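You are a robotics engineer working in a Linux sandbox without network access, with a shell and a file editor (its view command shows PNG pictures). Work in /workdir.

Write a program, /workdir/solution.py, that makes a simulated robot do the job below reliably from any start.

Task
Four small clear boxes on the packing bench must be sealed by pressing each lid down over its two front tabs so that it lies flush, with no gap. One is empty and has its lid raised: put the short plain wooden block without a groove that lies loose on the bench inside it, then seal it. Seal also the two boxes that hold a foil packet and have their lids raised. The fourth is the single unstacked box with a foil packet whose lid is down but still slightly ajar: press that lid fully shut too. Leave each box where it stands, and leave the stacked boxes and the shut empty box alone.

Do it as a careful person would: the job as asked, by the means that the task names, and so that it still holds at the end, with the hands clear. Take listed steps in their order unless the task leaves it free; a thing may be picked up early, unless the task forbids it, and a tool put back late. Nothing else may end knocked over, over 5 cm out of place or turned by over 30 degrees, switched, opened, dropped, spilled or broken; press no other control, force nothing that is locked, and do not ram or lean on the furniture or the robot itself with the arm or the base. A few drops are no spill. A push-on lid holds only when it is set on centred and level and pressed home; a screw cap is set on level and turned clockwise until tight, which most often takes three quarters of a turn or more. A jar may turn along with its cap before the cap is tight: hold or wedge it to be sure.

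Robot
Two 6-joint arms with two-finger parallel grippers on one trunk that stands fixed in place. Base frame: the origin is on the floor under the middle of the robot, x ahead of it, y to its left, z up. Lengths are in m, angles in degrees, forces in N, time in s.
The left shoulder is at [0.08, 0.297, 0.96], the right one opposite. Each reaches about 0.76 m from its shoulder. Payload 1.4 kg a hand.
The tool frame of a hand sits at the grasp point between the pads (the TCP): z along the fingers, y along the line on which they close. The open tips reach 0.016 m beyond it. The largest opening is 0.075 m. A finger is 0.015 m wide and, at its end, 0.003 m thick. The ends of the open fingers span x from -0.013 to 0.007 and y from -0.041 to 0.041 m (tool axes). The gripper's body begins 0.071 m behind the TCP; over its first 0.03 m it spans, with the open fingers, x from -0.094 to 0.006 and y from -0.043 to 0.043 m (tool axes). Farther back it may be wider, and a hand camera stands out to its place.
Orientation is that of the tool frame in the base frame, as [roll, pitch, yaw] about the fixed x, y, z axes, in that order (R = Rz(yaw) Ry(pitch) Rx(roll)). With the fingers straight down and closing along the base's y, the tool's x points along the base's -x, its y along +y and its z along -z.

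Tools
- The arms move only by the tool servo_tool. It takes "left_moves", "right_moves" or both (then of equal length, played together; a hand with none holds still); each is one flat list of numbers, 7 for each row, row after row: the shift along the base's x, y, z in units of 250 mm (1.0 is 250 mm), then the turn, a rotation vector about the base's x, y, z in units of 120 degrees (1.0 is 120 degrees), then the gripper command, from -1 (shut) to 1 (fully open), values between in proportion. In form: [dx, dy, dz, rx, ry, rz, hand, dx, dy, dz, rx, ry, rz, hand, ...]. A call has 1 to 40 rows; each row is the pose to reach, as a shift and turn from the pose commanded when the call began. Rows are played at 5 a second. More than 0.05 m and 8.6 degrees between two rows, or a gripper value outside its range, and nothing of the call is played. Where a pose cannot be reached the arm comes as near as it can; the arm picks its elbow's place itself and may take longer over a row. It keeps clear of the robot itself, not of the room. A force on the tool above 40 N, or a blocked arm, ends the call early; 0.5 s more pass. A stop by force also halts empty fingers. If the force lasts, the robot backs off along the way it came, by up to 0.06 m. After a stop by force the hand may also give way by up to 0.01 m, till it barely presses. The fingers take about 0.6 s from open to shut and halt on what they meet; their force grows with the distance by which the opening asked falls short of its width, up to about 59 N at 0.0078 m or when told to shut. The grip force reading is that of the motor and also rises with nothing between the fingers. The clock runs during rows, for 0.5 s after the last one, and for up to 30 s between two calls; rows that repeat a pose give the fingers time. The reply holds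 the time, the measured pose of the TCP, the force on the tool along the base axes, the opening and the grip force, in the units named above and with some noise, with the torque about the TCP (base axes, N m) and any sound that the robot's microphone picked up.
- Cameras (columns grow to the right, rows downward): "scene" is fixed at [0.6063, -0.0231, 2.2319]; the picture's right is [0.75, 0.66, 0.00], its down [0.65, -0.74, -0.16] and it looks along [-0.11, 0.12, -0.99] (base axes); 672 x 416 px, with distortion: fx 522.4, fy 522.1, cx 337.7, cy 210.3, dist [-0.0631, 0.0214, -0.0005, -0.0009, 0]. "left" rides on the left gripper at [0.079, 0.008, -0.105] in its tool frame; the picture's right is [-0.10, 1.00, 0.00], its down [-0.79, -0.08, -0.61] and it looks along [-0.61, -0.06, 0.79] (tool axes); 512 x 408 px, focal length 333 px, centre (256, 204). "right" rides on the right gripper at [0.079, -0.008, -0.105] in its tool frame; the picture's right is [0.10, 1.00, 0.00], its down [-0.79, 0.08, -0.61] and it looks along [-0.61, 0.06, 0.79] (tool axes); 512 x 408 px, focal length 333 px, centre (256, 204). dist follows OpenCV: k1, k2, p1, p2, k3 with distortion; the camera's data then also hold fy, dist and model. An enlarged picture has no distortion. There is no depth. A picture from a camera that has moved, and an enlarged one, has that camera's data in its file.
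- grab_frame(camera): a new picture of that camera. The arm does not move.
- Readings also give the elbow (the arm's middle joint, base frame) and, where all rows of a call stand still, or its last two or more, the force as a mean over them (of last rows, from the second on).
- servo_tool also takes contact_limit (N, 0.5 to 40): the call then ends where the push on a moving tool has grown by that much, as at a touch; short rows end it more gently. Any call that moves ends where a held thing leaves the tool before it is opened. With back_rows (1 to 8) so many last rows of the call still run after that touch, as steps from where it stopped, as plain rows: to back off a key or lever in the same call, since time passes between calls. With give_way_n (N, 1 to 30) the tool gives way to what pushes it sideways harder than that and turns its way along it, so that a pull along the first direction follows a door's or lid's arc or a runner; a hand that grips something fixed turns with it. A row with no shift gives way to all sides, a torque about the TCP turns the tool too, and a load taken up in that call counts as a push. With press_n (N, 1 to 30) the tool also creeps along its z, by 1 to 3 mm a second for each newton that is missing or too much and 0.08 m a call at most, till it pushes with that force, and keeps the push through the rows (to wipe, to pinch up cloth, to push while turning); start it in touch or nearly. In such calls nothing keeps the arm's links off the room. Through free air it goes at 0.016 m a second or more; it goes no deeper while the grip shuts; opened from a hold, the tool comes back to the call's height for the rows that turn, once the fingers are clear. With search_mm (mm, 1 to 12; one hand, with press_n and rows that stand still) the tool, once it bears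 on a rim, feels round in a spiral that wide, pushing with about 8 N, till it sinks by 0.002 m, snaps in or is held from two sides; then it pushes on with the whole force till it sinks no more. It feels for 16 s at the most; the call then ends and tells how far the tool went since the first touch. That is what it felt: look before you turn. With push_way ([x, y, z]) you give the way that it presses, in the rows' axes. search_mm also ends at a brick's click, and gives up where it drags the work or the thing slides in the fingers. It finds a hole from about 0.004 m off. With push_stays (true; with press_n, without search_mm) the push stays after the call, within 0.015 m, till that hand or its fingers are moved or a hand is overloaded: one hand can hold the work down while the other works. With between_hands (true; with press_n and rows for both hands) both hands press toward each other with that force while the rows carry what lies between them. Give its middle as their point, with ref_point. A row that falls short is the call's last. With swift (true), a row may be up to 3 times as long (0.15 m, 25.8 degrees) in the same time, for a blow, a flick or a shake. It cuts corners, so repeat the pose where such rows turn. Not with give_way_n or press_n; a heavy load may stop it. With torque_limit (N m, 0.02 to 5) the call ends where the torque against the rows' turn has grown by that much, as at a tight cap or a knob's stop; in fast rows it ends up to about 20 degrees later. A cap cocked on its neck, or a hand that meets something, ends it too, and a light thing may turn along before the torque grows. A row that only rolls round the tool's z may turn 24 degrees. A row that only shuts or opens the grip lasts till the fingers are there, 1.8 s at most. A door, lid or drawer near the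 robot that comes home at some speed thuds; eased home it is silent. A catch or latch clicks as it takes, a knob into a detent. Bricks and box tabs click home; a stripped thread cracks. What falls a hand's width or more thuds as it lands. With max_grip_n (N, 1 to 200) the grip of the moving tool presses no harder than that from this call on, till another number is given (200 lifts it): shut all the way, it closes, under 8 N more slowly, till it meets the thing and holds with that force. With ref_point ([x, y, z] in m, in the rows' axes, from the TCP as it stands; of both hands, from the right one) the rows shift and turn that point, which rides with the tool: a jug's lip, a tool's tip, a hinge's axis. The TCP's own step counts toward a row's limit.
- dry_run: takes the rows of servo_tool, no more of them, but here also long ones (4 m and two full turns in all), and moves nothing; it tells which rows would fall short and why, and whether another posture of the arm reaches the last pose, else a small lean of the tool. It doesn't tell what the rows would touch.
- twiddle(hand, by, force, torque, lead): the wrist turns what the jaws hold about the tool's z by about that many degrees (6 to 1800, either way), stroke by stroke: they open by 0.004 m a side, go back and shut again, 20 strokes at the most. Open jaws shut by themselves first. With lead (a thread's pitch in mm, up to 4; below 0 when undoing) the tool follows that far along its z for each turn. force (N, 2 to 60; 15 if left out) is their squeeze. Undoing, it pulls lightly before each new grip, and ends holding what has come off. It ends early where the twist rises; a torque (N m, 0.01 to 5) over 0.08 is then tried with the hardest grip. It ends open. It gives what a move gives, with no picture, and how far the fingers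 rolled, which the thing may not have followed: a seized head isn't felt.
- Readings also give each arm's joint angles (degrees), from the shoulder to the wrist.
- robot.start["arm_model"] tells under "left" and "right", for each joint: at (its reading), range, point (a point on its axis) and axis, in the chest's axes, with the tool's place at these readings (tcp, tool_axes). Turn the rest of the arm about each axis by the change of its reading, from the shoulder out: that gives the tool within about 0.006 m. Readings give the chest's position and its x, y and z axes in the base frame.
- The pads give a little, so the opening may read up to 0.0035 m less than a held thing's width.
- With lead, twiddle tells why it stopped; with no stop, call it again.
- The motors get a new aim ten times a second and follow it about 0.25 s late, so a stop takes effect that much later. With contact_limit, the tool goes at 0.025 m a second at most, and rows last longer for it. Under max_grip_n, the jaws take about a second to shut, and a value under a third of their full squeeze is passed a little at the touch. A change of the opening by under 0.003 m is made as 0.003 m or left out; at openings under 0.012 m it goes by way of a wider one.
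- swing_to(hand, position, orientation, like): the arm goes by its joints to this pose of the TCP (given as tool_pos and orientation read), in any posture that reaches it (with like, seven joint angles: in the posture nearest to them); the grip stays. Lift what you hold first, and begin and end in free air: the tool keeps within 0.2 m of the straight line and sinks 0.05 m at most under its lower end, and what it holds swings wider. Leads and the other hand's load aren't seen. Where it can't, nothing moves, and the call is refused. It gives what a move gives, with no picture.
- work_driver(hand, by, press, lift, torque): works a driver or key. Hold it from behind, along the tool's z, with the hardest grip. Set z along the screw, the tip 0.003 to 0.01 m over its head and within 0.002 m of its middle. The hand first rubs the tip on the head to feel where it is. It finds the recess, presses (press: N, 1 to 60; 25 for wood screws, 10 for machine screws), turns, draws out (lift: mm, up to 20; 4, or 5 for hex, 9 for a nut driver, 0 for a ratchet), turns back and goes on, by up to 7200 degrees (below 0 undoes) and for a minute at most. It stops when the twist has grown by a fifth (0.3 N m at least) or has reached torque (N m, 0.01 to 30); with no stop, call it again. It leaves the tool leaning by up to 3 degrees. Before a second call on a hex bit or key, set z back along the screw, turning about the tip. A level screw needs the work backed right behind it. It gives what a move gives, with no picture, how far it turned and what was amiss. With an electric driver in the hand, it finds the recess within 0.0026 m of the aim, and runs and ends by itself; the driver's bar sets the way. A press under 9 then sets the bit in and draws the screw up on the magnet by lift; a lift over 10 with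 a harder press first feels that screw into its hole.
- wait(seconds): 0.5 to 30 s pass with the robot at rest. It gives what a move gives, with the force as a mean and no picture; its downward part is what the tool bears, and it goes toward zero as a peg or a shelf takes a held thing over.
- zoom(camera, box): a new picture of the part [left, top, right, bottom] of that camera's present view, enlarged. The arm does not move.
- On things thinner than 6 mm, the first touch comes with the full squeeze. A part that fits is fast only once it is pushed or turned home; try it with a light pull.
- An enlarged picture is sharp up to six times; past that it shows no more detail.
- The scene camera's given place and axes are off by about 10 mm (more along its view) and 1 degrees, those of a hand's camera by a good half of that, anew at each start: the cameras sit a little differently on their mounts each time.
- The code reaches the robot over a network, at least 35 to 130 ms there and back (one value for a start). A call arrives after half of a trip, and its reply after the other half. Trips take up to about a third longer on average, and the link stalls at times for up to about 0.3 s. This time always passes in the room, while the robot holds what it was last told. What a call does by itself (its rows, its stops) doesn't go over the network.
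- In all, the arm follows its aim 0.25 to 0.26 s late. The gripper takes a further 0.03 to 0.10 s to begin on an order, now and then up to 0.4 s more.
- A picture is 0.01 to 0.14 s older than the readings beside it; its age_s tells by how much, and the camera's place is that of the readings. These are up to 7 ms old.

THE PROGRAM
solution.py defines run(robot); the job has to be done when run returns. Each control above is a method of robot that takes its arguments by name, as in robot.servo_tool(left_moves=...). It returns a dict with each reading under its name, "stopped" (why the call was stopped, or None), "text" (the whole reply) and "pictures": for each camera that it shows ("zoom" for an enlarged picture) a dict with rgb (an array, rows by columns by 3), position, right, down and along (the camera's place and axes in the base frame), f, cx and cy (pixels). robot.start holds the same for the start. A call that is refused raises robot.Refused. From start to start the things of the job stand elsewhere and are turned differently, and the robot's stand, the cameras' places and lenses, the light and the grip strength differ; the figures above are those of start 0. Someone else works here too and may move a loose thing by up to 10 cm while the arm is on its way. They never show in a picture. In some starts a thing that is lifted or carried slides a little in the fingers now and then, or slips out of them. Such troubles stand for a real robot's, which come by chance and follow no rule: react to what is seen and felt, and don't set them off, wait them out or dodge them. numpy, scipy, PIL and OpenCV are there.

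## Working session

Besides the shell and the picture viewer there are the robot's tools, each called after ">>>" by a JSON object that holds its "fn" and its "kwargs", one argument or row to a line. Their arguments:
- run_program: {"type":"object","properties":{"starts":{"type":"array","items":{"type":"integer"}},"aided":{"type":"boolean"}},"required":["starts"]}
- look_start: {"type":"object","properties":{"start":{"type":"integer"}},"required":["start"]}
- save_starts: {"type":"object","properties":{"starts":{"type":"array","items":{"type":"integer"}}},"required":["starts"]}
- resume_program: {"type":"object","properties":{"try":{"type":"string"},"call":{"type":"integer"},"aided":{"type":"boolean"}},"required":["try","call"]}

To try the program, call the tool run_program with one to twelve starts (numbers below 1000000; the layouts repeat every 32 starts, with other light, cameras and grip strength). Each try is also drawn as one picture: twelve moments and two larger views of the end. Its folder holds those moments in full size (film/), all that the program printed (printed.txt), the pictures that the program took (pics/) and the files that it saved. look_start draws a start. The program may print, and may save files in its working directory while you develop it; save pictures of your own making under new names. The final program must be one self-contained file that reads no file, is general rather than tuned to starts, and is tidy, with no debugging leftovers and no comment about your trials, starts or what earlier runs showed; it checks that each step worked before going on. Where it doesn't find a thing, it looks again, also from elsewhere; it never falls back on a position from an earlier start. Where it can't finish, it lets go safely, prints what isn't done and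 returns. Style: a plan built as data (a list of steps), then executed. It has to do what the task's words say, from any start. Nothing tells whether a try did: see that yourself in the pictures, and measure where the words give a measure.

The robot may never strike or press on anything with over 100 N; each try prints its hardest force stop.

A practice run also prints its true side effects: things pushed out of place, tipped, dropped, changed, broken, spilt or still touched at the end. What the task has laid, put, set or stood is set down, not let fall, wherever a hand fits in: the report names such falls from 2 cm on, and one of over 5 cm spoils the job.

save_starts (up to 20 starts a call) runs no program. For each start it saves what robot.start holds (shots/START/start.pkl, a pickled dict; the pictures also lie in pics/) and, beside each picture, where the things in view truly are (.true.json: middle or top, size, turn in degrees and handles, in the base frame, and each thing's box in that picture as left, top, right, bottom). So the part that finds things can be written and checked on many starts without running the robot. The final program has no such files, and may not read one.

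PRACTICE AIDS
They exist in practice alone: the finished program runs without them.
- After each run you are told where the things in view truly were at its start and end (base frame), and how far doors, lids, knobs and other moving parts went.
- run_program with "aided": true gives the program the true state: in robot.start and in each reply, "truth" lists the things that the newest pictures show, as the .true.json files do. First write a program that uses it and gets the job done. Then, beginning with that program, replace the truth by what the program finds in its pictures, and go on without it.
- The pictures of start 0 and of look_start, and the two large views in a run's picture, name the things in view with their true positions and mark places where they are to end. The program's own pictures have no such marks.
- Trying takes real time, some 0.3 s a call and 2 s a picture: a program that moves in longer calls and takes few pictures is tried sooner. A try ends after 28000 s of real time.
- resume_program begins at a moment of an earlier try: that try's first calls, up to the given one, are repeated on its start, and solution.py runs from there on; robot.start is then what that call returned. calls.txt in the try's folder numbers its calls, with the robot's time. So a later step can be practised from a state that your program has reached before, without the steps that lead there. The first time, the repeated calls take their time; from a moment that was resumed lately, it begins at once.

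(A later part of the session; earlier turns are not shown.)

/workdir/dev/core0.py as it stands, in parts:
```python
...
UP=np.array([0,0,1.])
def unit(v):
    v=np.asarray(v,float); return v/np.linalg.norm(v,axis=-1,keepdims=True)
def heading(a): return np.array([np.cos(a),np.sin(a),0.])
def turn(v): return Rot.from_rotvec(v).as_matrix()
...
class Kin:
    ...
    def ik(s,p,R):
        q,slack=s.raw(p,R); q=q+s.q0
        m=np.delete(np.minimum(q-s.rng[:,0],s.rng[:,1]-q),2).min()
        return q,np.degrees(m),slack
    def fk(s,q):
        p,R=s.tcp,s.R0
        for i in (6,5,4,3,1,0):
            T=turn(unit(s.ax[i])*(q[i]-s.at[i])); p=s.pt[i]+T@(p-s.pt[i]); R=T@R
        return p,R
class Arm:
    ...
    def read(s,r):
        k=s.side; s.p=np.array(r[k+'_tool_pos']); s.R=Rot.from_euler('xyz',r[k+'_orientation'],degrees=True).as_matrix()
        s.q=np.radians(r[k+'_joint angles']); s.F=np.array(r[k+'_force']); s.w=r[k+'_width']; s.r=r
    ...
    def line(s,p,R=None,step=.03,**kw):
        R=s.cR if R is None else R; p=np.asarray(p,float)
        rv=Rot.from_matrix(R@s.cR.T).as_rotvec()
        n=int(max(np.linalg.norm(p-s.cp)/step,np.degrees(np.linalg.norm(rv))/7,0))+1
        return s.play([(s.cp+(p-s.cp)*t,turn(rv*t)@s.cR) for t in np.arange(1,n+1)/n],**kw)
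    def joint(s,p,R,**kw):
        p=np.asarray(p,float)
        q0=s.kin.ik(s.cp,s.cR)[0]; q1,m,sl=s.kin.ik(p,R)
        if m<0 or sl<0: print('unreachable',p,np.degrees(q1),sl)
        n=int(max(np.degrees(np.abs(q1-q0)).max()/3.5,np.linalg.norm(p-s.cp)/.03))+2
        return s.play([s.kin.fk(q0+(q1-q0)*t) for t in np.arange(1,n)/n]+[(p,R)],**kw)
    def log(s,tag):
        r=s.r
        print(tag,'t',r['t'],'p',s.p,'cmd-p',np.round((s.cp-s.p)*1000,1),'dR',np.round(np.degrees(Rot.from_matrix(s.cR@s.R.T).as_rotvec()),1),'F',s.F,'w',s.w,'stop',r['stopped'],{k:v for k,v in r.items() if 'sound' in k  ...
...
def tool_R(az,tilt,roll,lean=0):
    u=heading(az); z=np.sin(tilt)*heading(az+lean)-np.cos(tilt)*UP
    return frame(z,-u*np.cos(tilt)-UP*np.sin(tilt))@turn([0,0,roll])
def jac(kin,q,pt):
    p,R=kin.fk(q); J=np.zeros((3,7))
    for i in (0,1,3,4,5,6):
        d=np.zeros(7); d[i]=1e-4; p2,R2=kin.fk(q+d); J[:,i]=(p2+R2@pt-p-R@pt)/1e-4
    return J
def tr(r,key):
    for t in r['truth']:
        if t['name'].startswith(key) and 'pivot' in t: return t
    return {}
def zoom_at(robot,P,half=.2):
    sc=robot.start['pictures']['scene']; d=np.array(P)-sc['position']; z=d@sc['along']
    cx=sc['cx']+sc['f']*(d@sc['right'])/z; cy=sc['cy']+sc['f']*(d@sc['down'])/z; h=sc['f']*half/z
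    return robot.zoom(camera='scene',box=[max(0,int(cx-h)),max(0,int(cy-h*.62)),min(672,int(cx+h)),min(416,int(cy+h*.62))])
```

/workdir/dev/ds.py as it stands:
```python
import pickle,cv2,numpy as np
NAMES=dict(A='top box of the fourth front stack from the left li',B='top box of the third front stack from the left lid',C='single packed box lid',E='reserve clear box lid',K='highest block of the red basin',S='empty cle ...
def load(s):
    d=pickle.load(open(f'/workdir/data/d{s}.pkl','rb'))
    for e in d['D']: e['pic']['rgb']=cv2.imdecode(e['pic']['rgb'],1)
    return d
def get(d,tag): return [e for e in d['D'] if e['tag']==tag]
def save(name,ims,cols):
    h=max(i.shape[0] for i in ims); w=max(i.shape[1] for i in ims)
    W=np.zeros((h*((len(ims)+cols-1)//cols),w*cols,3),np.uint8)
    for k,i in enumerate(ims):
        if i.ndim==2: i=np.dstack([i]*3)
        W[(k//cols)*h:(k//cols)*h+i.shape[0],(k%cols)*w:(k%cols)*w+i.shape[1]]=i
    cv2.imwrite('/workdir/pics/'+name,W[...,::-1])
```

View /workdir/pics/h.png

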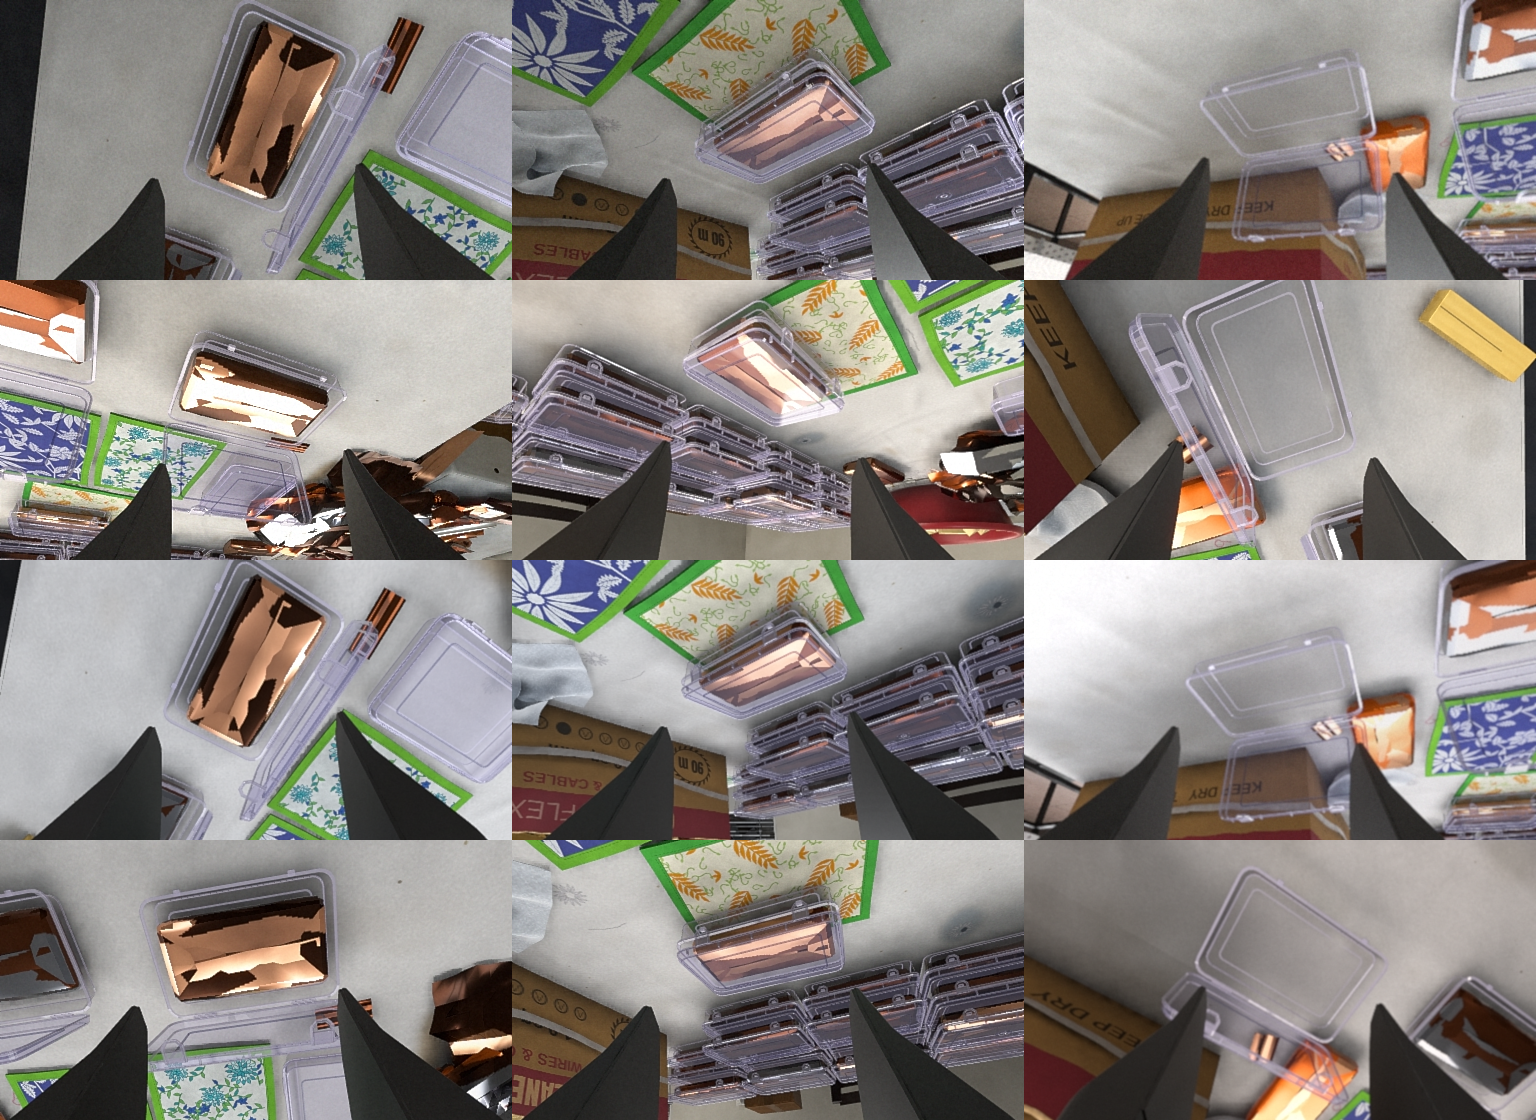

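```bash
cd /workdir/dev; python3 - <<'E'
from ds import *
ims=[]
for s,t in ((0,'lookE'),(9,'lookA'),(22,'zoomE'),(15,'zoomC')):
    d=load(s); im=get(d,t)[0]['pic']['rgb']
    im=im[:280,80:430] if 'look' in t else im[68:348,161:511]
    f=np.log(cv2.GaussianBlur(im.astype(np.float32),(0,0),.8)+12)
    c=.7*f[...,2]+.3*f[...,0]-f[...,1]
    c0=np.median(c)
    r=c-cv2.GaussianBlur(c,(0,0),3)
    l=f.mean(2); l=l-cv2.GaussianBlur(l,(0,0),3)
    ims+=[im,np.clip(80+(c-c0)*1200,0,255).astype(np.uint8),np.clip(100+r*3500,0,255).astype(np.uint8),np.clip(128+l*1200,0,255).astype(np.uint8)]
save('h.png',ims,4)
E
```

```text
(no output)
```

View /workdir/pics/h.png

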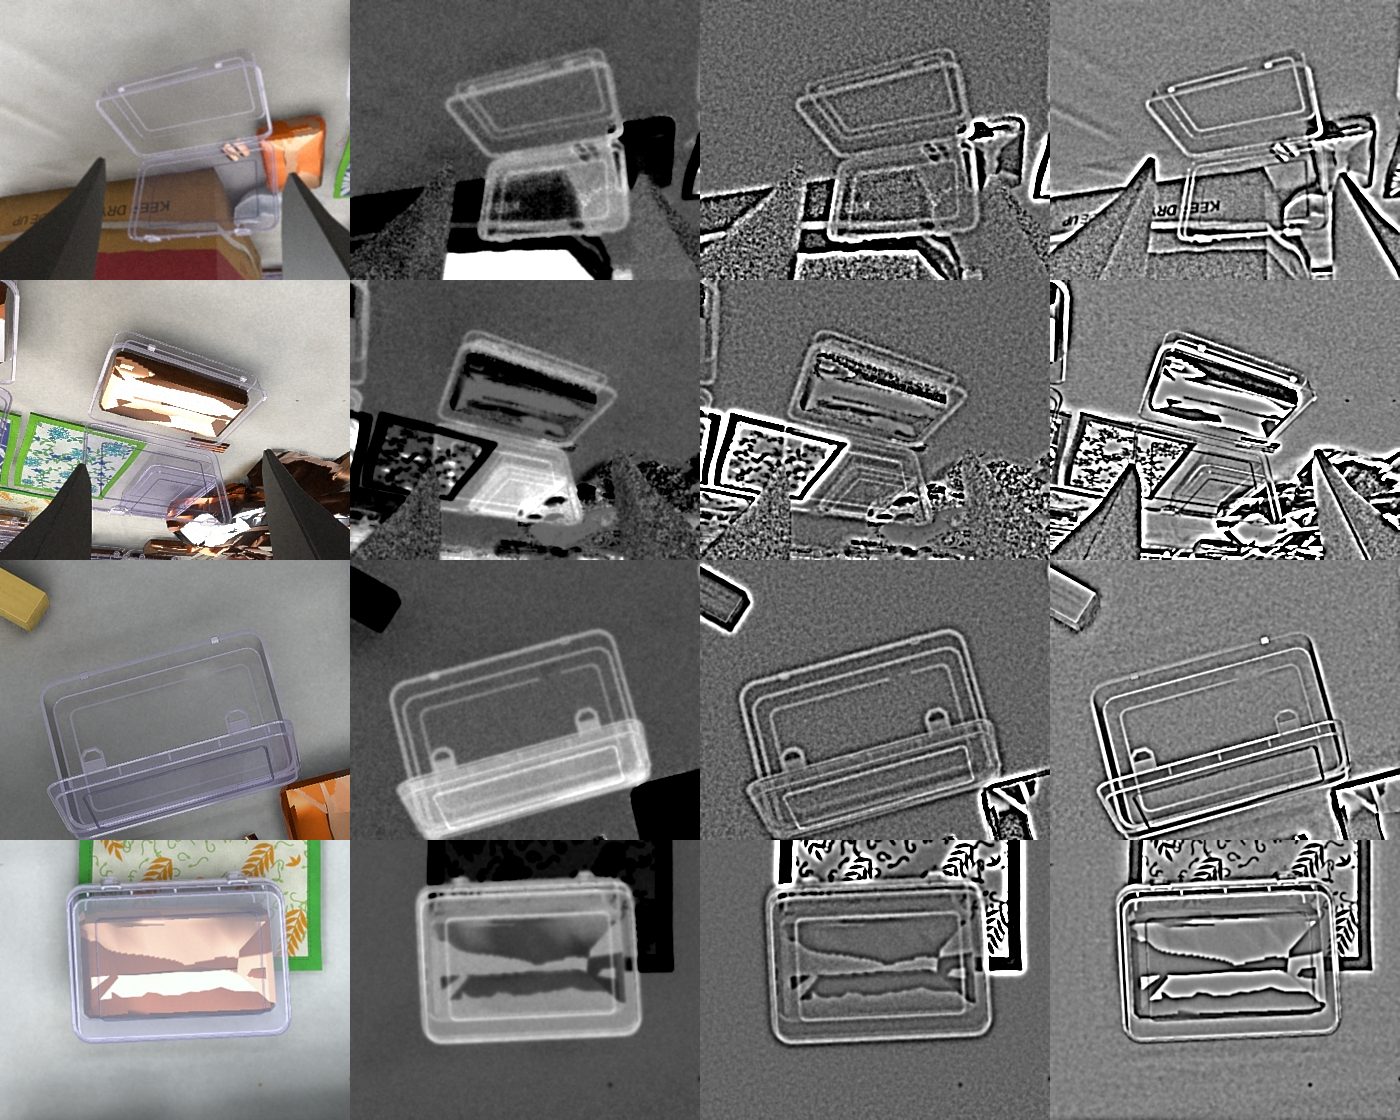

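```bash
cd /workdir/dev; cat > vis0.py <<'E'
import cv2, numpy as np
from core0 import *
from ds import *
NB=12
class View:
    def __init__(s,pic):
        s.rgb=pic['rgb']; s.pos=np.array(pic['position']); s.R=np.column_stack([pic['right'],pic['down'],pic['along']]); s.f=pic['f']; s.c=np.array([pic['cx'],pic['cy']])-.5
        s.maps=line_maps(tint(s.rgb))
    def project(s,P):
        d=(P-s.pos)@s.R; return s.c+s.f*d[...,:2]/np.maximum(d[...,2:],.01)
    def support(s,P,T):
        a=s.project(P); d=s.project(P+.002*T)-a
        b=np.round(np.arctan2(d[...,1],d[...,0])*NB/np.pi)%NB
        h,w=s.rgb.shape[:2]
        y=(np.clip(a[...,1],0,h-1)+b*h).astype(np.float32); x=a[...,0].astype(np.float32)
        return cv2.remap(s.maps.reshape(-1,w),np.atleast_2d(x),np.atleast_2d(y),cv2.INTER_LINEAR).reshape(x.shape)*((a[...,1]>=0)&(a[...,1]<h))
def tint(rgb):
    f=np.log(cv2.GaussianBlur(rgb.astype(np.float32),(0,0),.6)+20)
    c=.7*f[...,2]+.3*f[...,0]-f[...,1]
    l=f.mean(2); grey=(l>np.percentile(l,50))&(np.ptp(f,axis=2)<.2)
    c=c-np.median(c[grey])
    return np.clip(c,-.02,.3)*np.clip((l-np.median(l[grey])+.9)/.3,0,1)
def line_maps(c,gap=3):
    y,x=np.mgrid[-9:10,-9:10]; out=[]
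    for a in np.arange(NB)*np.pi/NB:
        u=x*np.cos(a)+y*np.sin(a); v=y*np.cos(a)-x*np.sin(a)
        m=[]
        for o in (0,gap,-gap):
            k=np.exp(-u*u/18-(v-o)**2/1.); m.append(cv2.filter2D(c,-1,(k/k.sum()).astype(np.float32)))
        d1,d2=m[0]-m[1],m[0]-m[2]
        r=np.minimum(d1,d2)+.15*np.minimum(np.maximum(d1,d2),.08)-.002
        r=np.maximum(r,0); out.append(r/(r+.015)*np.clip(m[0]/.02,0,1))
    return np.array(out,np.float32)
def ring(hx,hy,rad,z,step=.008):
    P=[];T=[]
    for k in range(4):
        a,b=(hx,hy) if k%2==0 else (hy,hx); Rk=turn(UP*k*np.pi/2)
        n=int(round(2*(BASE[1-k%2]-.01)/step))
        for t in np.linspace(-(b-rad),b-rad,n): P.append(Rk@[a,t,z]); T.append(Rk@[0,1,0])
        for t in (np.pi/6,np.pi/3): P.append(Rk@[a-rad+rad*np.cos(t),b-rad+rad*np.sin(t),z]); T.append(Rk@[-np.sin(t),np.cos(t),0])
    return np.array(P),np.array(T)
BASE=(.05,.075)
# x toward hinge
G=np.array([[.049,.0745,.011,.026],[.044,.0695,.009,.002],[.035,.060,.005,.003],[.049,.0745,.011,.028],[.047,.0725,.010,.040],[.033,.058,.005,.039]])
PIV=np.array([.052,0,.027])
def wire(G):
    rs=[ring(*g) for g in G]
    return np.vstack([r[0] for r in rs]),np.vstack([r[1] for r in rs]),np.concatenate([[i]*len(r[0]) for i,r in enumerate(rs)])
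def place(W,X):
    P,T,idx=W; X=np.atleast_2d(X)
    Rb=turn(X[:,3:6]*[1,1,0])@turn(X[:,3:6]*UP); Rl=Rb@turn(X[:,6:7]*[0,1,0]); lid=idx>=3
    Rb=Rb.transpose(0,2,1); Rl=Rl.transpose(0,2,1); mid=np.array([0,0,.027])
    A=np.concatenate([(P[~lid]-mid)@Rb,(P[lid]-PIV)@Rl+((PIV-mid)@Rb)[:,None]],1)+X[:,None,:3]
    return A,np.concatenate([T[~lid]@Rb,T[lid]@Rl],1)
def cem(f,x,sig,n=250,it=22):
    rng=np.random.default_rng(0); C=np.diag(np.square(sig)); best=(f(x[None])[0],x)
    for i in range(it):
        X=rng.multivariate_normal(x,C,n,method='eigh'); s=f(X); o=np.argsort(-s)[:n//10]
        if s[o[0]]>best[0]: best=(s[o[0]],X[o[0]])
        d=X[o]-x; C=.3*C+.7*d.T@d/len(o); x=X[o].mean(0)
    return best
def slide(v,W,x,rad,wt):
    P,T=place(W,x); a=v.project(P[0]); d=v.project(P[0]+.002*T[0])-a
    b=(np.round(np.arctan2(d[:,1],d[:,0])*NB/np.pi)%NB).astype(int); a=np.round(a).astype(int)
    if not hasattr(v,'soft'): v.soft=np.pad(np.array([cv2.GaussianBlur(m,(0,0),1.) for m in v.maps]),((0,0),(200,200),(200,200)))
    acc=np.zeros((2*rad+1,2*rad+1),np.float32); h,w=v.rgb.shape[:2]
    for (i,j),k,ww in zip(a,b,wt):
        if ww and -rad<i<w+rad and -rad<j<h+rad: acc+=v.soft[k,j+200-rad:j+201+rad,i+200-rad:i+201+rad]
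    j,i=np.unravel_index(acc.argmax(),acc.shape)
    z=(x[:3]-v.pos)@v.R[:,2]; y=x.copy(); y[:3]+=v.R[:,:2]@np.array([i-rad,j-rad])*z/v.f
    return acc.max()/wt.sum(),y
def true_x(d,k):
    t=d['TT'][NAMES[k]]; back=np.cross(unit(t['axis']),UP)
    return np.r_[np.array(t['pivot'])-.052*back,0,0,np.arctan2(back[1],back[0]),np.radians(t['now'])]
def draw(v,W,x,sc=2):
    im=cv2.resize(v.rgb,None,fx=sc,fy=sc,interpolation=cv2.INTER_CUBIC); a=(v.project(place(W,x)[0][0])+.5)*sc-.5
    for p,i in zip(a,W[2]): cv2.circle(im,tuple(np.round(p).astype(int).tolist()),1,[(255,0,0),(0,255,0),(0,0,255),(255,255,0),(0,255,255),(255,0,255)][i],-1)
    c=a.mean(0).astype(int); x0=np.clip(c[0]-300,0,im.shape[1]-600); y0=np.clip(c[1]-280,0,im.shape[0]-560)
    return im[y0:y0+560,x0:x0+600]
E
cat > cal.py <<'E'
import vis0
from vis0 import *
items=[]
W=wire(G)
def wts(W,k):
    w=np.ones(len(W[2]))
    if k!='E': w[W[2]==2]=0
    return w
for s in (0,3,9,15,21,22):
    d=load(s)
    for k in 'ABCE':
        for t in ('zoom','look'):
            v=View(get(d,t+k)[0]['pic']); x0=true_x(d,k); c=[]
            for dy in ((-3,0,3) if t=='look' else (0,)):
              for dz in (-.012,0,.012):
                x=x0.copy(); x[5]+=np.radians(dy); x[:3]+=dz*unit(x0[:3]-v.pos); c.append(slide(v,W,x,90,wts(W,k)))
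            del v.soft
            items.append([s,k,t,v,max(c,key=lambda a:a[0])[1],x0,0])
for rnd in range(4):
    W=wire(G)
    for it in items:
        s,k,t,v,x,x0,_=it; w=wts(W,k); tl=.03 if t=='look' else .008
        sig=np.array([.002,.002,.004,tl,tl,.02,0])*(1 if rnd==0 else .5)
        it[6],it[4]=cem(lambda X:v.support(*place(W,X))@w/w.sum()-.002*((X[:,3:5]/tl/2)**2).sum(1),x,sig,150,16)
    def tot(G):
        W=wire(G); return np.mean([it[3].support(*place(W,it[4]))[0]@wts(W,it[1])/wts(W,it[1]).sum() for it in items])
    for i in range(6):
        for j in (0,1,3,2):
            c=[]
            for dd in np.arange(-4,5)*(.001 if rnd<2 else .0003):
                H=G.copy(); H[i,j]+=dd; c.append((tot(H),dd))
            G[i,j]+=max(c)[1]
    print(rnd,tot(G))
print(np.round(G*1000,1))
for s,k,t,v,x,x0,sc in items:
    if t=='look' or k=='C': print(s,k,t,'%.2f'%sc,np.round((x-x0)[:3]*1000),np.round(np.degrees(x-x0)[3:6],1))
W=wire(G)
save('h.png',[draw(it[3],W,it[4]) for it in items if (it[0],it[1],it[2]) in [(22,'E','zoom'),(3,'C','zoom'),(9,'E','look'),(22,'C','look')]],2)
E
time python3 cal.py
```

```text
0 0.2448401540560228
1 0.25230206178478437
2 0.257789039972192
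3 0.2619573383160471
[[49.  74.5 12.  26.3]
 [44.6 70.5  9.9  4. ]
 [35.  60.   6.4  2.1]
 [49.  74.5 12.  28. ]
 [47.  72.5 14.  39.4]
 [33.  57.4  5.4 39. ]]
0 A look 0.25 [ -5.   2. -18.] [ 1.1 -0.7  2.2]
0 B look 0.26 [  1.  -7. -13.] [ 0.1 -5.2  3.3]
0 C zoom 0.27 [15.  9. 26.] [-1.2  1.8 -0.4]
0 C look 0.25 [ 1. 12.  9.] [ 2.1 -3.6  4. ]
0 E look 0.31 [-13.   5.   4.] [1.3 0.2 0.2]
3 A look 0.22 [-13.  -6.   1.] [-2.4  5.8  0.7]
3 B look 0.30 [-18.   5.   9.] [-0.5  0.8  0.9]
3 C zoom 0.36 [-2. 15.  4.] [ 0.9 -2.6  0.3]
3 C look 0.21 [-20.   4. -32.] [-0.5  2.5  0.7]
3 E look 0.31 [-1. -6. 15.] [-0.8 -1.4  5.2]
9 A look 0.28 [3. 1. 5.] [-0.6 -1.6  1.7]
9 B look 0.21 [ -5.  -0. -30.] [ 0.2 -2.   3.2]
9 C zoom 0.32 [ 9.  7. 29.] [ 0.8 -0.4 -0.1]
9 C look 0.20 [  4.  -5. -20.] [0.4 1.4 4.8]
9 E look 0.22 [-17.  -6. -14.] [1.1 1.3 3.8]
15 A look 0.22 [-10. -10.  -6.] [-1.8  1.9  0.4]
15 B look 0.19 [-10.  -6.  -6.] [-4.3 -0.8  0.5]
15 C zoom 0.33 [-8.  5.  8.] [ 2.6 -1.2  0.1]
15 C look 0.26 [ 11.  -2. -17.] [ 0.9 -3.7 -0.7]
15 E look 0.24 [10.  0. 13.] [ 1.4 -4.   1.4]
21 A look 0.23 [3. 3. 3.] [ 0.4 -0.2  2.2]
21 B look 0.24 [ 5.  0. -2.] [ 0.7 -0.4 -2.8]
21 C zoom 0.32 [5. 4. 9.] [ 0.2 -1.1 -0.1]
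21 C look 0.22 [17.  2. -3.] [ 3.8 -1.6 -1. ]
21 E look 0.31 [  3. -10.   1.] [ 0.1 -1.3 -2.7]
22 A look 0.25 [ -4.  -1. -11.] [-1.2 -0.2  1.6]
22 B look 0.21 [-14.  -0.   4.] [-3.6 -1.   0.6]
22 C zoom 0.29 [ 12. -14.  35.] [0.6 2.1 0.4]
22 C look 0.25 [-13.   0.   0.] [-0.8 -1.6  1.3]
22 E look 0.26 [-3. 14. -3.] [ 0.7 -1.6  1. ]
real	0m48.440s
user	0m45.730s
sys	0m0.901s
```

View /workdir/pics/h.png

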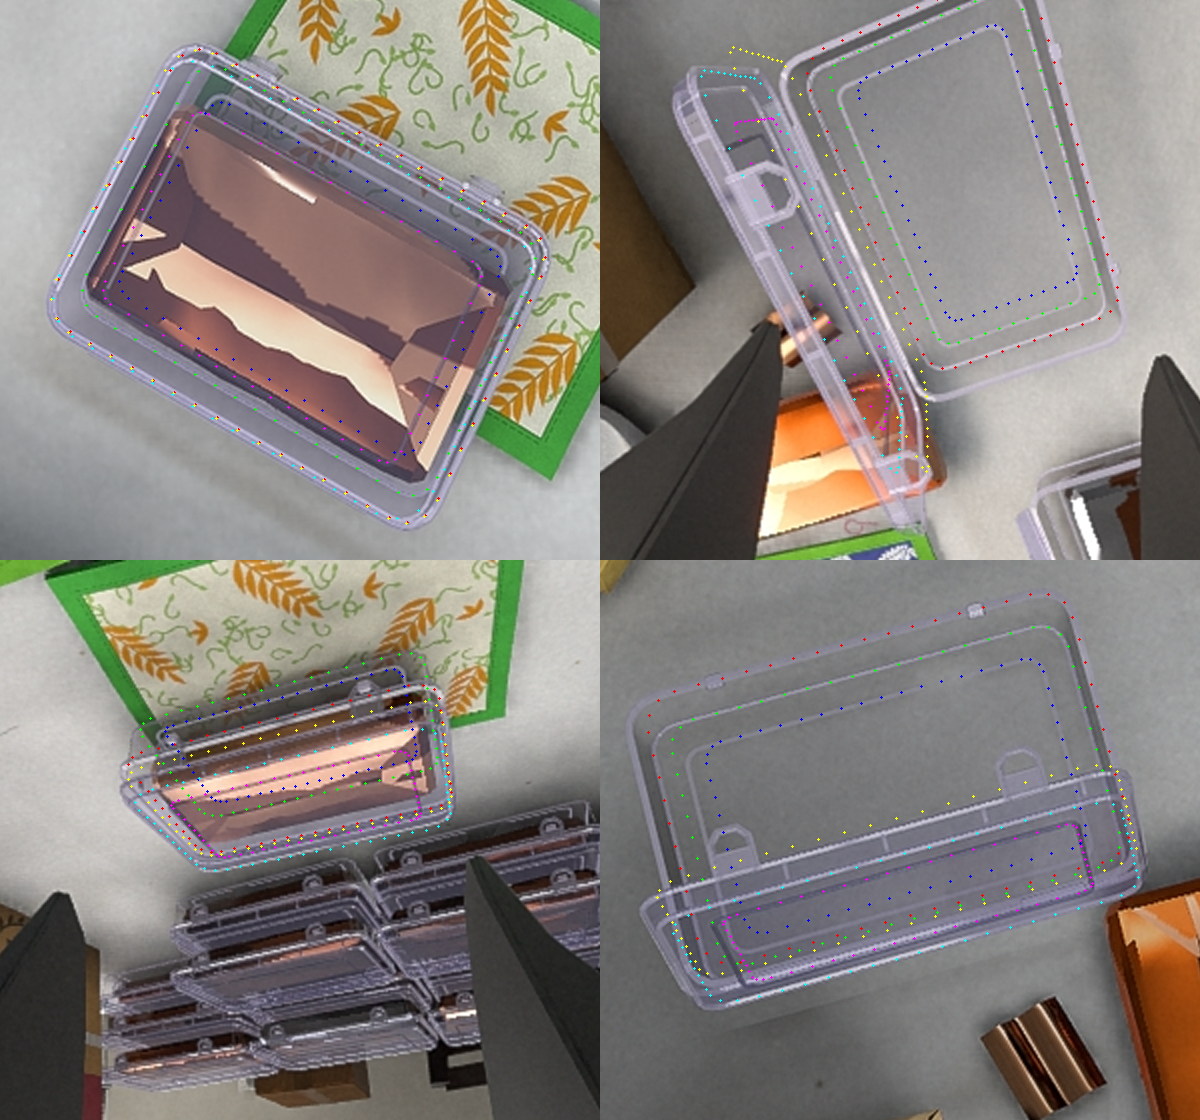

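```bash
cd /workdir/dev; cat > cal2.py <<'E'
from vis0 import *
items=[]
G[0]=[.049,.0745,.011,.026]
for s in (0,3,9,15,21,22):
    d=load(s)
    for k in 'ABE':
        v=View(get(d,'zoom'+k)[0]['pic']); x0=true_x(d,k); c=[]
        for hx in (.046,.047,.048,.049,.050):
          G[0,0]=hx; W=wire(G); w=(W[2]==0)*1.; cc=[]
          for dz in (-.04,-.02,0,.02):
            x=x0.copy(); x[:3]+=dz*unit(x0[:3]-v.pos); cc.append(slide(v,W,x,50,w))
          x=max(cc,key=lambda a:a[0])[1]
          c.append(cem(lambda X:v.support(*place(W,X))@w/w.sum(),x,np.array([.002,.002,.008,0,0,.015,0]),80,14)+(hx,))
        del v.soft
        b=max(c,key=lambda a:a[0]); print(s,k,'%.2f'%b[0],b[2],np.round((b[1]-x0)[:3]*1000))
        items.append((v,c,k))
pickle.dump(items,open('/tmp/items.pkl','wb'))
E
python3 cal2.py; cat > tomo.py <<'E'
from vis0 import *
def tomo(items,name):
  ims=[]
  for lid in (0,3):
    for ax in (0,1):
        us=np.arange(-.085,.085,.0005); zs=np.arange(.05,-.01,-.0005); acc=0
        ts=np.linspace(-.045,.045,12) if ax==0 else np.linspace(-.025,.025,8)
        Z,U,Tt=np.meshgrid(zs,us,ts,indexing='ij')
        P=np.stack([U,Tt,Z] if ax==0 else [Tt,U,Z],-1).reshape(-1,3); T=np.tile([0,1.,0] if ax==0 else [1.,0,0],(len(P),1))
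        for v,x in items:
            A,B=place((P,T,np.full(len(P),lid)),x)
            acc=acc+v.support(A.reshape(len(zs),-1,3),B.reshape(len(zs),-1,3)).reshape(Z.shape).mean(2)
        acc/=len(items)
        mx=(acc==cv2.dilate(acc,np.ones((7,7))))&(acc>.2)
        print('lid' if lid else 'base','xy'[ax],[(round(us[i]*1000,1).item(),round(zs[j]*1000,1).item(),round(float(acc[j,i]),2)) for i,j in zip(*np.nonzero(mx.T))])
        ims.append(cv2.resize(np.clip(acc*450,0,255).astype(np.uint8),None,fx=2,fy=2))
  save(name,ims,2)
if __name__=='__main__':
    items=pickle.load(open('/tmp/items.pkl','rb'))
    k=np.argmax(np.mean([[a[0] for a in c] for v,c,_ in items],0)); print(k)
    tomo([(v,c[k][1]) for v,c,_ in items],'h.png')
E
python3 tomo.py
```

```text
0 A 0.53 0.05 [17.  7. 32.]
0 B 0.51 0.047 [12.  6. 32.]
0 E 0.59 0.049 [  9.   9. -28.]
3 A 0.61 0.05 [4. 9. 2.]
3 B 0.55 0.05 [ 5. 12. -6.]
3 E 0.47 0.046 [ 13.  13. -12.]
9 A 0.51 0.047 [16.  1. 12.]
9 B 0.46 0.05 [19.  0. 45.]
9 E 0.46 0.049 [17.  5. 29.]
15 A 0.51 0.05 [-2.  3. 16.]
15 B 0.55 0.05 [-4.  6. 14.]
15 E 0.44 0.046 [-9.  5.  8.]
21 A 0.62 0.05 [13.  3. 18.]
21 B 0.59 0.05 [11.  8. 16.]
21 E 0.51 0.046 [13.  9.  5.]
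22 A 0.61 0.05 [ 19. -19.  43.]
22 B 0.57 0.05 [ 19. -15.  41.]
22 E 0.55 0.047 [ 16. -15.   5.]
4
base x [(-50.0, 26.0, 0.66), (-50.0, -9.0, 0.49), (-45.5, 40.0, 0.47), (-45.5, 5.5, 0.61), (-42.0, 49.5, 0.37), (-36.0, 34.0, 0.38), (-36.0, 2.0, 0.2), (-32.5, 44.5, 0.34), (35.0, -0.0, 0.24), (41.5, -8.5, 0.28), (42.5, -4.5, 0.28), (43.0, -2.5, 0.28), (45.0, 39.0, 0.2), (46.5, 11.0, 0.38), (50.0, 25.5, 0.49), (52.0, 34.0, 0.41), (56.5, 50.0, 0.45)]
base y [(-74.5, 25.5, 0.48), (-70.0, 3.5, 0.36), (70.0, 10.0, 0.28), (70.5, 38.5, 0.21), (71.0, 2.5, 0.27), (74.5, 26.5, 0.53), (77.5, 7.5, 0.21)]
lid x [(-51.0, 41.0, 0.21), (-51.0, 33.5, 0.33), (-40.5, 29.0, 0.24), (-36.0, 34.0, 0.36), (-28.5, 30.5, 0.36), (-24.0, 28.5, 0.36), (-22.0, 20.0, 0.2), (-6.0, 19.5, 0.24), (2.5, 15.5, 0.26), (7.5, 13.0, 0.25), (14.0, 10.0, 0.26), (22.0, 6.0, 0.22), (33.0, 34.0, 0.43), (54.0, 24.5, 0.49), (67.5, 18.5, 0.35), (69.0, 8.5, 0.22), (78.5, 13.5, 0.24), (83.5, 11.0, 0.24)]
lid y [(-75.0, 28.0, 0.22), (-57.0, 34.0, 0.38), (56.0, 34.5, 0.32), (69.5, 35.0, 0.22), (70.5, 33.0, 0.23), (75.0, 27.5, 0.29)]
```

View /workdir/pics/h.png

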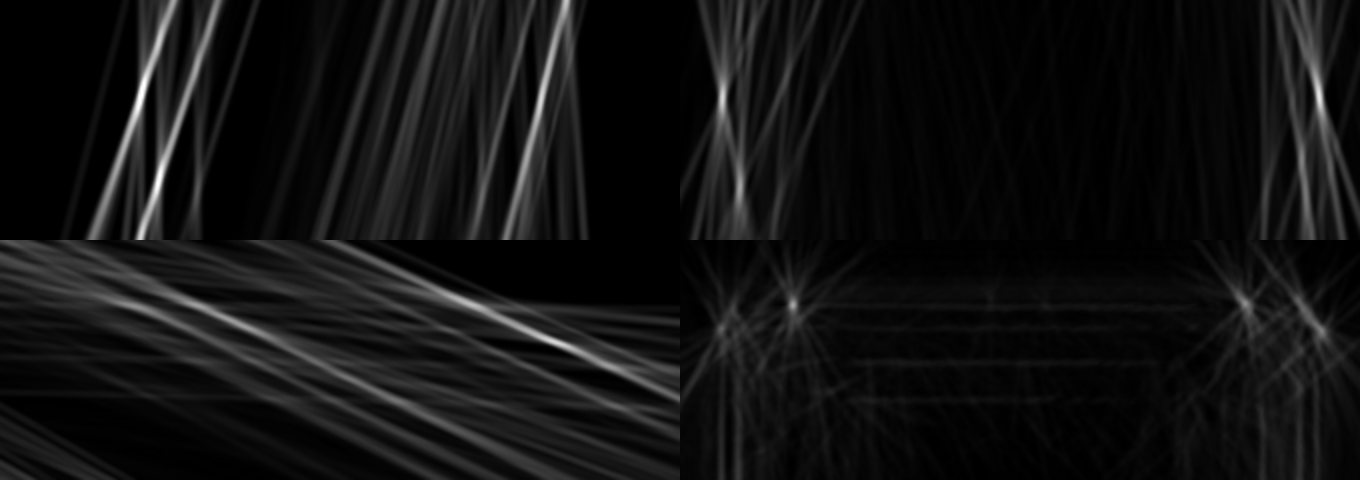

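```bash
cd /workdir/dev; python3 - <<'E'
import re
s=open('vis0.py').read()
s=re.sub(r'^G=.*$','G=np.array([[.051,.076,.012,.026],[.0462,.0714,.009,.003],[.036,.061,.005,.002],[.051,.076,.012,.0275],[.046,.071,.010,.034],[.0345,.058,.005,.034]])',s,flags=re.M)
open('vis0.py','w').write(s)
s=open('cal.py').read()
s=s.replace("np.arange(-4,5)*(.001 if rnd<2 else .0003)","np.arange(-3,4)*(.0005 if rnd<2 else .0002)").replace("if t=='look' or k=='C': print","if t=='look' or k in 'CE': print")
s+="\nfrom tomo import tomo\ntomo([(it[3],it[4]) for it in items if it[6]>.3],'z.png')\n"
open('cal.py','w').write(s)
E
python3 cal.py
```

```text
0 0.32905410321577455
1 0.35024853832739095
2 0.3602632232435415
3 0.3624284808709439
[[50.8 75.5 12.5 24.6]
 [46.2 71.4 10.2  2.6]
 [36.2 61.5  7.2  0.4]
 [50.5 75.8 13.5 27.7]
 [48.  72.7 11.7 33.5]
 [34.3 57.3  6.8 34.5]]
0 A look 0.37 [-0.  4. 13.] [ 1.2 -1.1  2.8]
0 B look 0.36 [-0.  1. 15.] [-0.8 -1.6  3. ]
0 C zoom 0.34 [14. 10. 19.] [-0.9 -0.9 -0.9]
0 C look 0.30 [-5.  9. 17.] [-0.8 -1.8  2.9]
0 E zoom 0.43 [12. 10. 16.] [ 0.2  0.5 -0.3]
0 E look 0.39 [-9.  7.  2.] [0.7 0.9 0.6]
3 A look 0.33 [-12.  -7.   7.] [-2.1  2.3  0.6]
3 B look 0.38 [-15.   5.   6.] [-1.1  3.7  0.7]
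3 C zoom 0.40 [-0. 14. -6.] [0.7 0.6 0.3]
3 C look 0.30 [ -8.  -1. -13.] [-2.4  2.2 -1.7]
3 E zoom 0.39 [  4.  11. -16.] [ 0.9 -0.5  0.5]
3 E look 0.37 [ 2. -5.  9.] [-0.5 -0.6  5.4]
9 A look 0.36 [ 5. -1.  5.] [-0.5 -0.4  0.6]
9 B look 0.31 [ -8. -10.   5.] [-1.3  2.1  3.3]
9 C zoom 0.37 [11.  3. 16.] [ 0.3 -0.  -0.1]
9 C look 0.25 [-14.   2.  -5.] [-2.   2.4  2.8]
9 E zoom 0.34 [12.  4. 19.] [ 0.6 -0.7  0.1]
9 E look 0.36 [-11.  -7.  11.] [-0.   3.1  3.6]
15 A look 0.34 [-10.  -5.   1.] [-1.   1.7  0.4]
15 B look 0.28 [-10.  -3.  -0.] [-1.5  1.5  0.1]
15 C zoom 0.36 [-6.  7.  2.] [ 0.3 -0.1 -0.1]
15 C look 0.33 [-1. -5. -5.] [-1.1  0.4 -0.4]
15 E zoom 0.34 [-5.  6.  1.] [0.5 0.7 0.1]
15 E look 0.31 [10.  2. 14.] [ 0.3 -2.7  1.4]
21 A look 0.30 [ 5.  1. -1.] [-0.  -0.3  2.2]
21 B look 0.32 [ 7.  1. -6.] [ 0.4 -0.3 -2.8]
21 C zoom 0.32 [6. 5. 2.] [-0.3  0.5 -0.2]
21 C look 0.24 [-6. -4. 22.] [ 3.2  1.3 -2.2]
21 E zoom 0.42 [5. 8. 3.] [ 0.5  0.1 -0.1]
21 E look 0.38 [  6. -10.  -4.] [-0.5 -0.2 -2.9]
22 A look 0.31 [-12.  -6.  13.] [-0.5  0.8  2.2]
22 B look 0.35 [-15.   3.  12.] [-0.6  1.4  1.9]
22 C zoom 0.31 [ 12. -12.  26.] [-0.3 -1.2  0.1]
22 C look 0.35 [-14.  -0.   4.] [-1.8  0.8  1.5]
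22 E zoom 0.36 [ 15. -12.  28.] [-0.3 -0.  -0. ]
22 E look 0.31 [-1. 14. -9.] [ 1.9 -1.1  1.4]
base x [(-50.5, 24.5, 0.54), (-50.0, -9.0, 0.22), (-46.5, 38.5, 0.25), (-46.5, 2.5, 0.5), (-45.5, 18.0, 0.22), (-44.5, 42.5, 0.23), (-42.5, 15.0, 0.23), (-42.0, 49.5, 0.24), (-41.0, 19.0, 0.21), (-39.0, 25.0, 0.2), (-36.5, 31.5, 0.21), (-36.5, -0.0, 0.3), (-33.5, 40.5, 0.25), (34.0, 36.5, 0.2), (36.0, 0.5, 0.21), (40.5, 18.0, 0.21), (45.5, 3.0, 0.36), (51.5, 25.0, 0.24), (52.5, 29.0, 0.28), (56.5, 46.5, 0.36)]
base y [(-75.5, 25.0, 0.55), (-71.5, 2.5, 0.36), (71.5, 3.0, 0.31), (73.5, 37.5, 0.23), (75.5, 25.0, 0.5)]
lid x [(-51.0, 27.5, 0.26), (-48.0, 33.5, 0.37), (-39.0, 36.5, 0.22), (-34.5, 34.5, 0.46), (34.0, 34.5, 0.56), (40.5, 32.0, 0.27), (48.5, 33.5, 0.21), (50.0, 28.0, 0.38), (73.5, 17.0, 0.27)]
lid y [(-76.0, 28.0, 0.28), (-57.5, 34.5, 0.36), (57.5, 34.5, 0.46), (73.0, 33.5, 0.27), (75.5, 27.5, 0.31)]
```

View /workdir/pics/h.png

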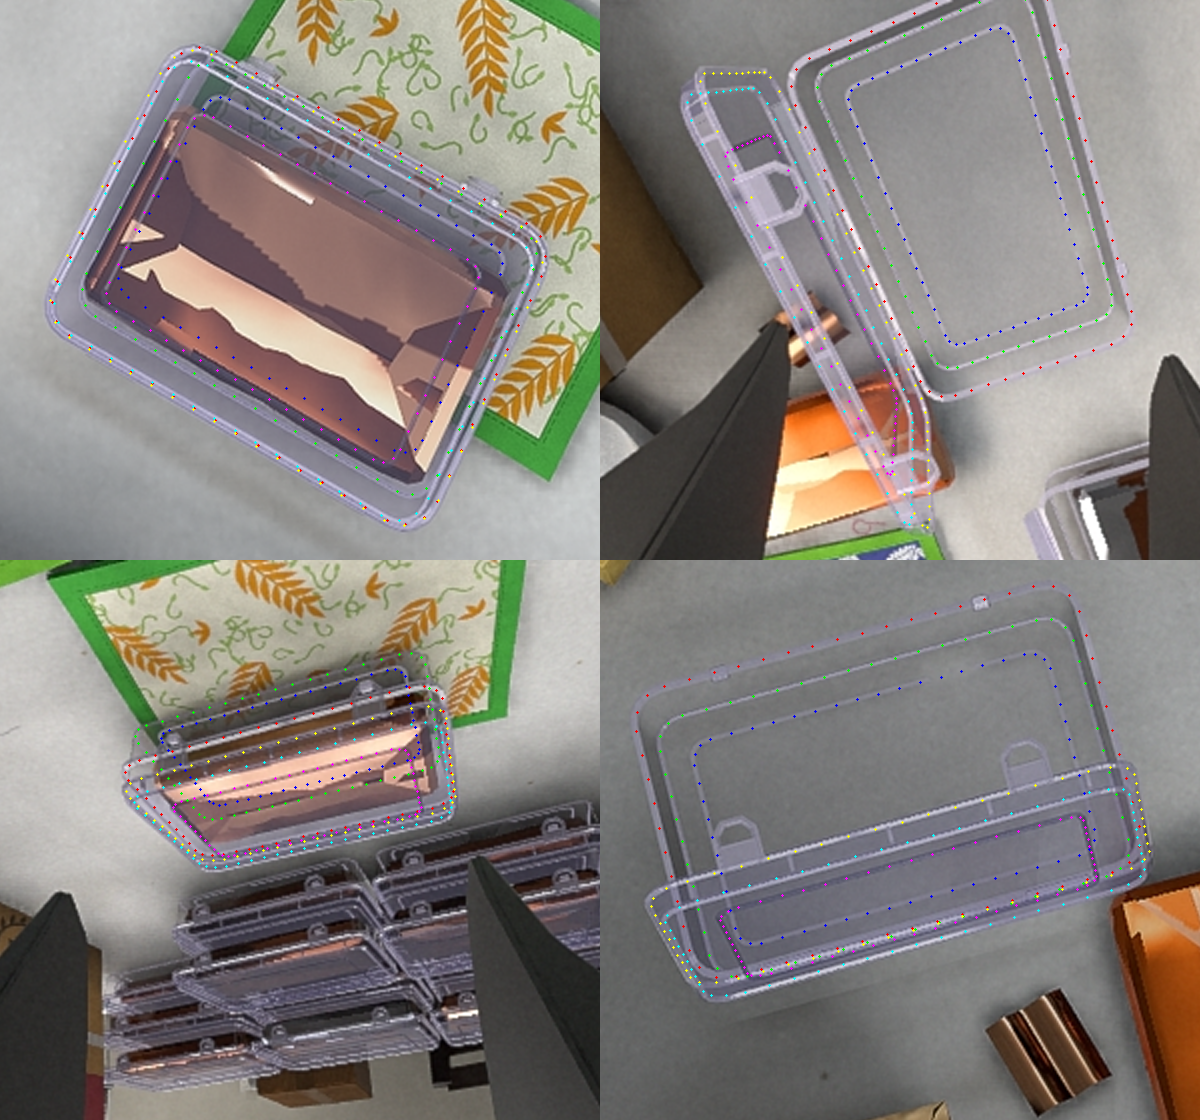

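```bash
cd /workdir
cd dev; python3 - <<'E'
import re
s=open('vis0.py').read()
s=re.sub(r'^G=.*$','G=np.array([[50.8,75.5,12.5,24.8],[46.2,71.4,10.2,2.6],[36.2,61.5,7.2,.4],[50.5,75.8,13.5,27.7],[48,72.7,11.7,33.5],[34.3,57.3,6.8,34.5]])/1000',s,flags=re.M)
open('vis0.py','w').write(s)
E
cat > e2.py <<'E'
def bx(r):
    return [(t['centre'],t['yaw'],t['tilt']) for t in r['truth'] if t['name']=='single packed box']
def run(robot):
    L=Arm(robot,'left'); TIP=np.array([0,0,.016])
    C=tr(robot.start,'single'); piv=np.array(C['pivot']); ax=unit(C['axis']); back=np.cross(ax,UP)
    P=piv-.074*back+.015*ax+[0,0,.014]
    d=P-L.kin.base; az=np.arctan2(d[1],d[0]); print('radial',np.hypot(d[0],d[1]))
    for t in range(20,75,1):
        R=tool_R(az,np.radians(t),np.radians(-88),np.radians(-8)); p=P-.016*R[:,2]
        if L.kin.ik(p-[0,0,.01],R)[2]>.002: break
    print('tilt',t,np.degrees(L.kin.ik(p,R)[0]))
    L.joint(p+[0,0,.2]-.1*heading(az),R,grip=-1)
    L.joint(p+[0,0,.04],R); L.log('hover'); robot.grab_frame(camera='left')
    L.line(p+[0,0,.005],step=.01); L.log('near'); lag0=L.kin.ik(L.cp,L.cR)[0]-L.q; print('lag0',np.degrees(lag0))
    L.line(p-[0,0,.02],step=.01); L.log('touch'); robot.grab_frame(camera='left'); zoom_at(robot,piv,.15)
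    q0=L.q.copy(); J=jac(L.kin,q0,TIP); K=np.array([80,80,80,80,10,10,10.]); tip0=L.p+L.R@TIP
    Jp=(J/K).T@np.linalg.inv((J/K)@J.T)
    for F in range(3,34,3):
        dr=L.p+L.R@TIP-tip0
        qc=q0+Jp@dr+np.radians([0,.7,0,.5,0,0,0])+J.T@(F*(-UP+.05*heading(az)))/K
        L.line(*L.kin.fk(qc),step=.015)
        print(F,np.round((L.p+L.R@TIP-P)*1000,1),'tilt %.0f'%np.degrees(np.arccos(-L.R[2,2])),L.F,tr(L.r,'single').get('now'),np.round(np.degrees(qc-L.q)[[1,3,4]],1),np.round(np.degrees(L.q)[3]),bx(L.r),L.r.get('heard'),L.r['stopped'])
        if F%9==0: robot.grab_frame(camera='left'); zoom_at(robot,piv,.15)
        if L.r['stopped']: break
    L.line(p+[0,0,.04],R); L.log('up'); robot.grab_frame(camera='left')
E
cat core0.py e2.py > ../solution.py
```

```text
(no output)
```

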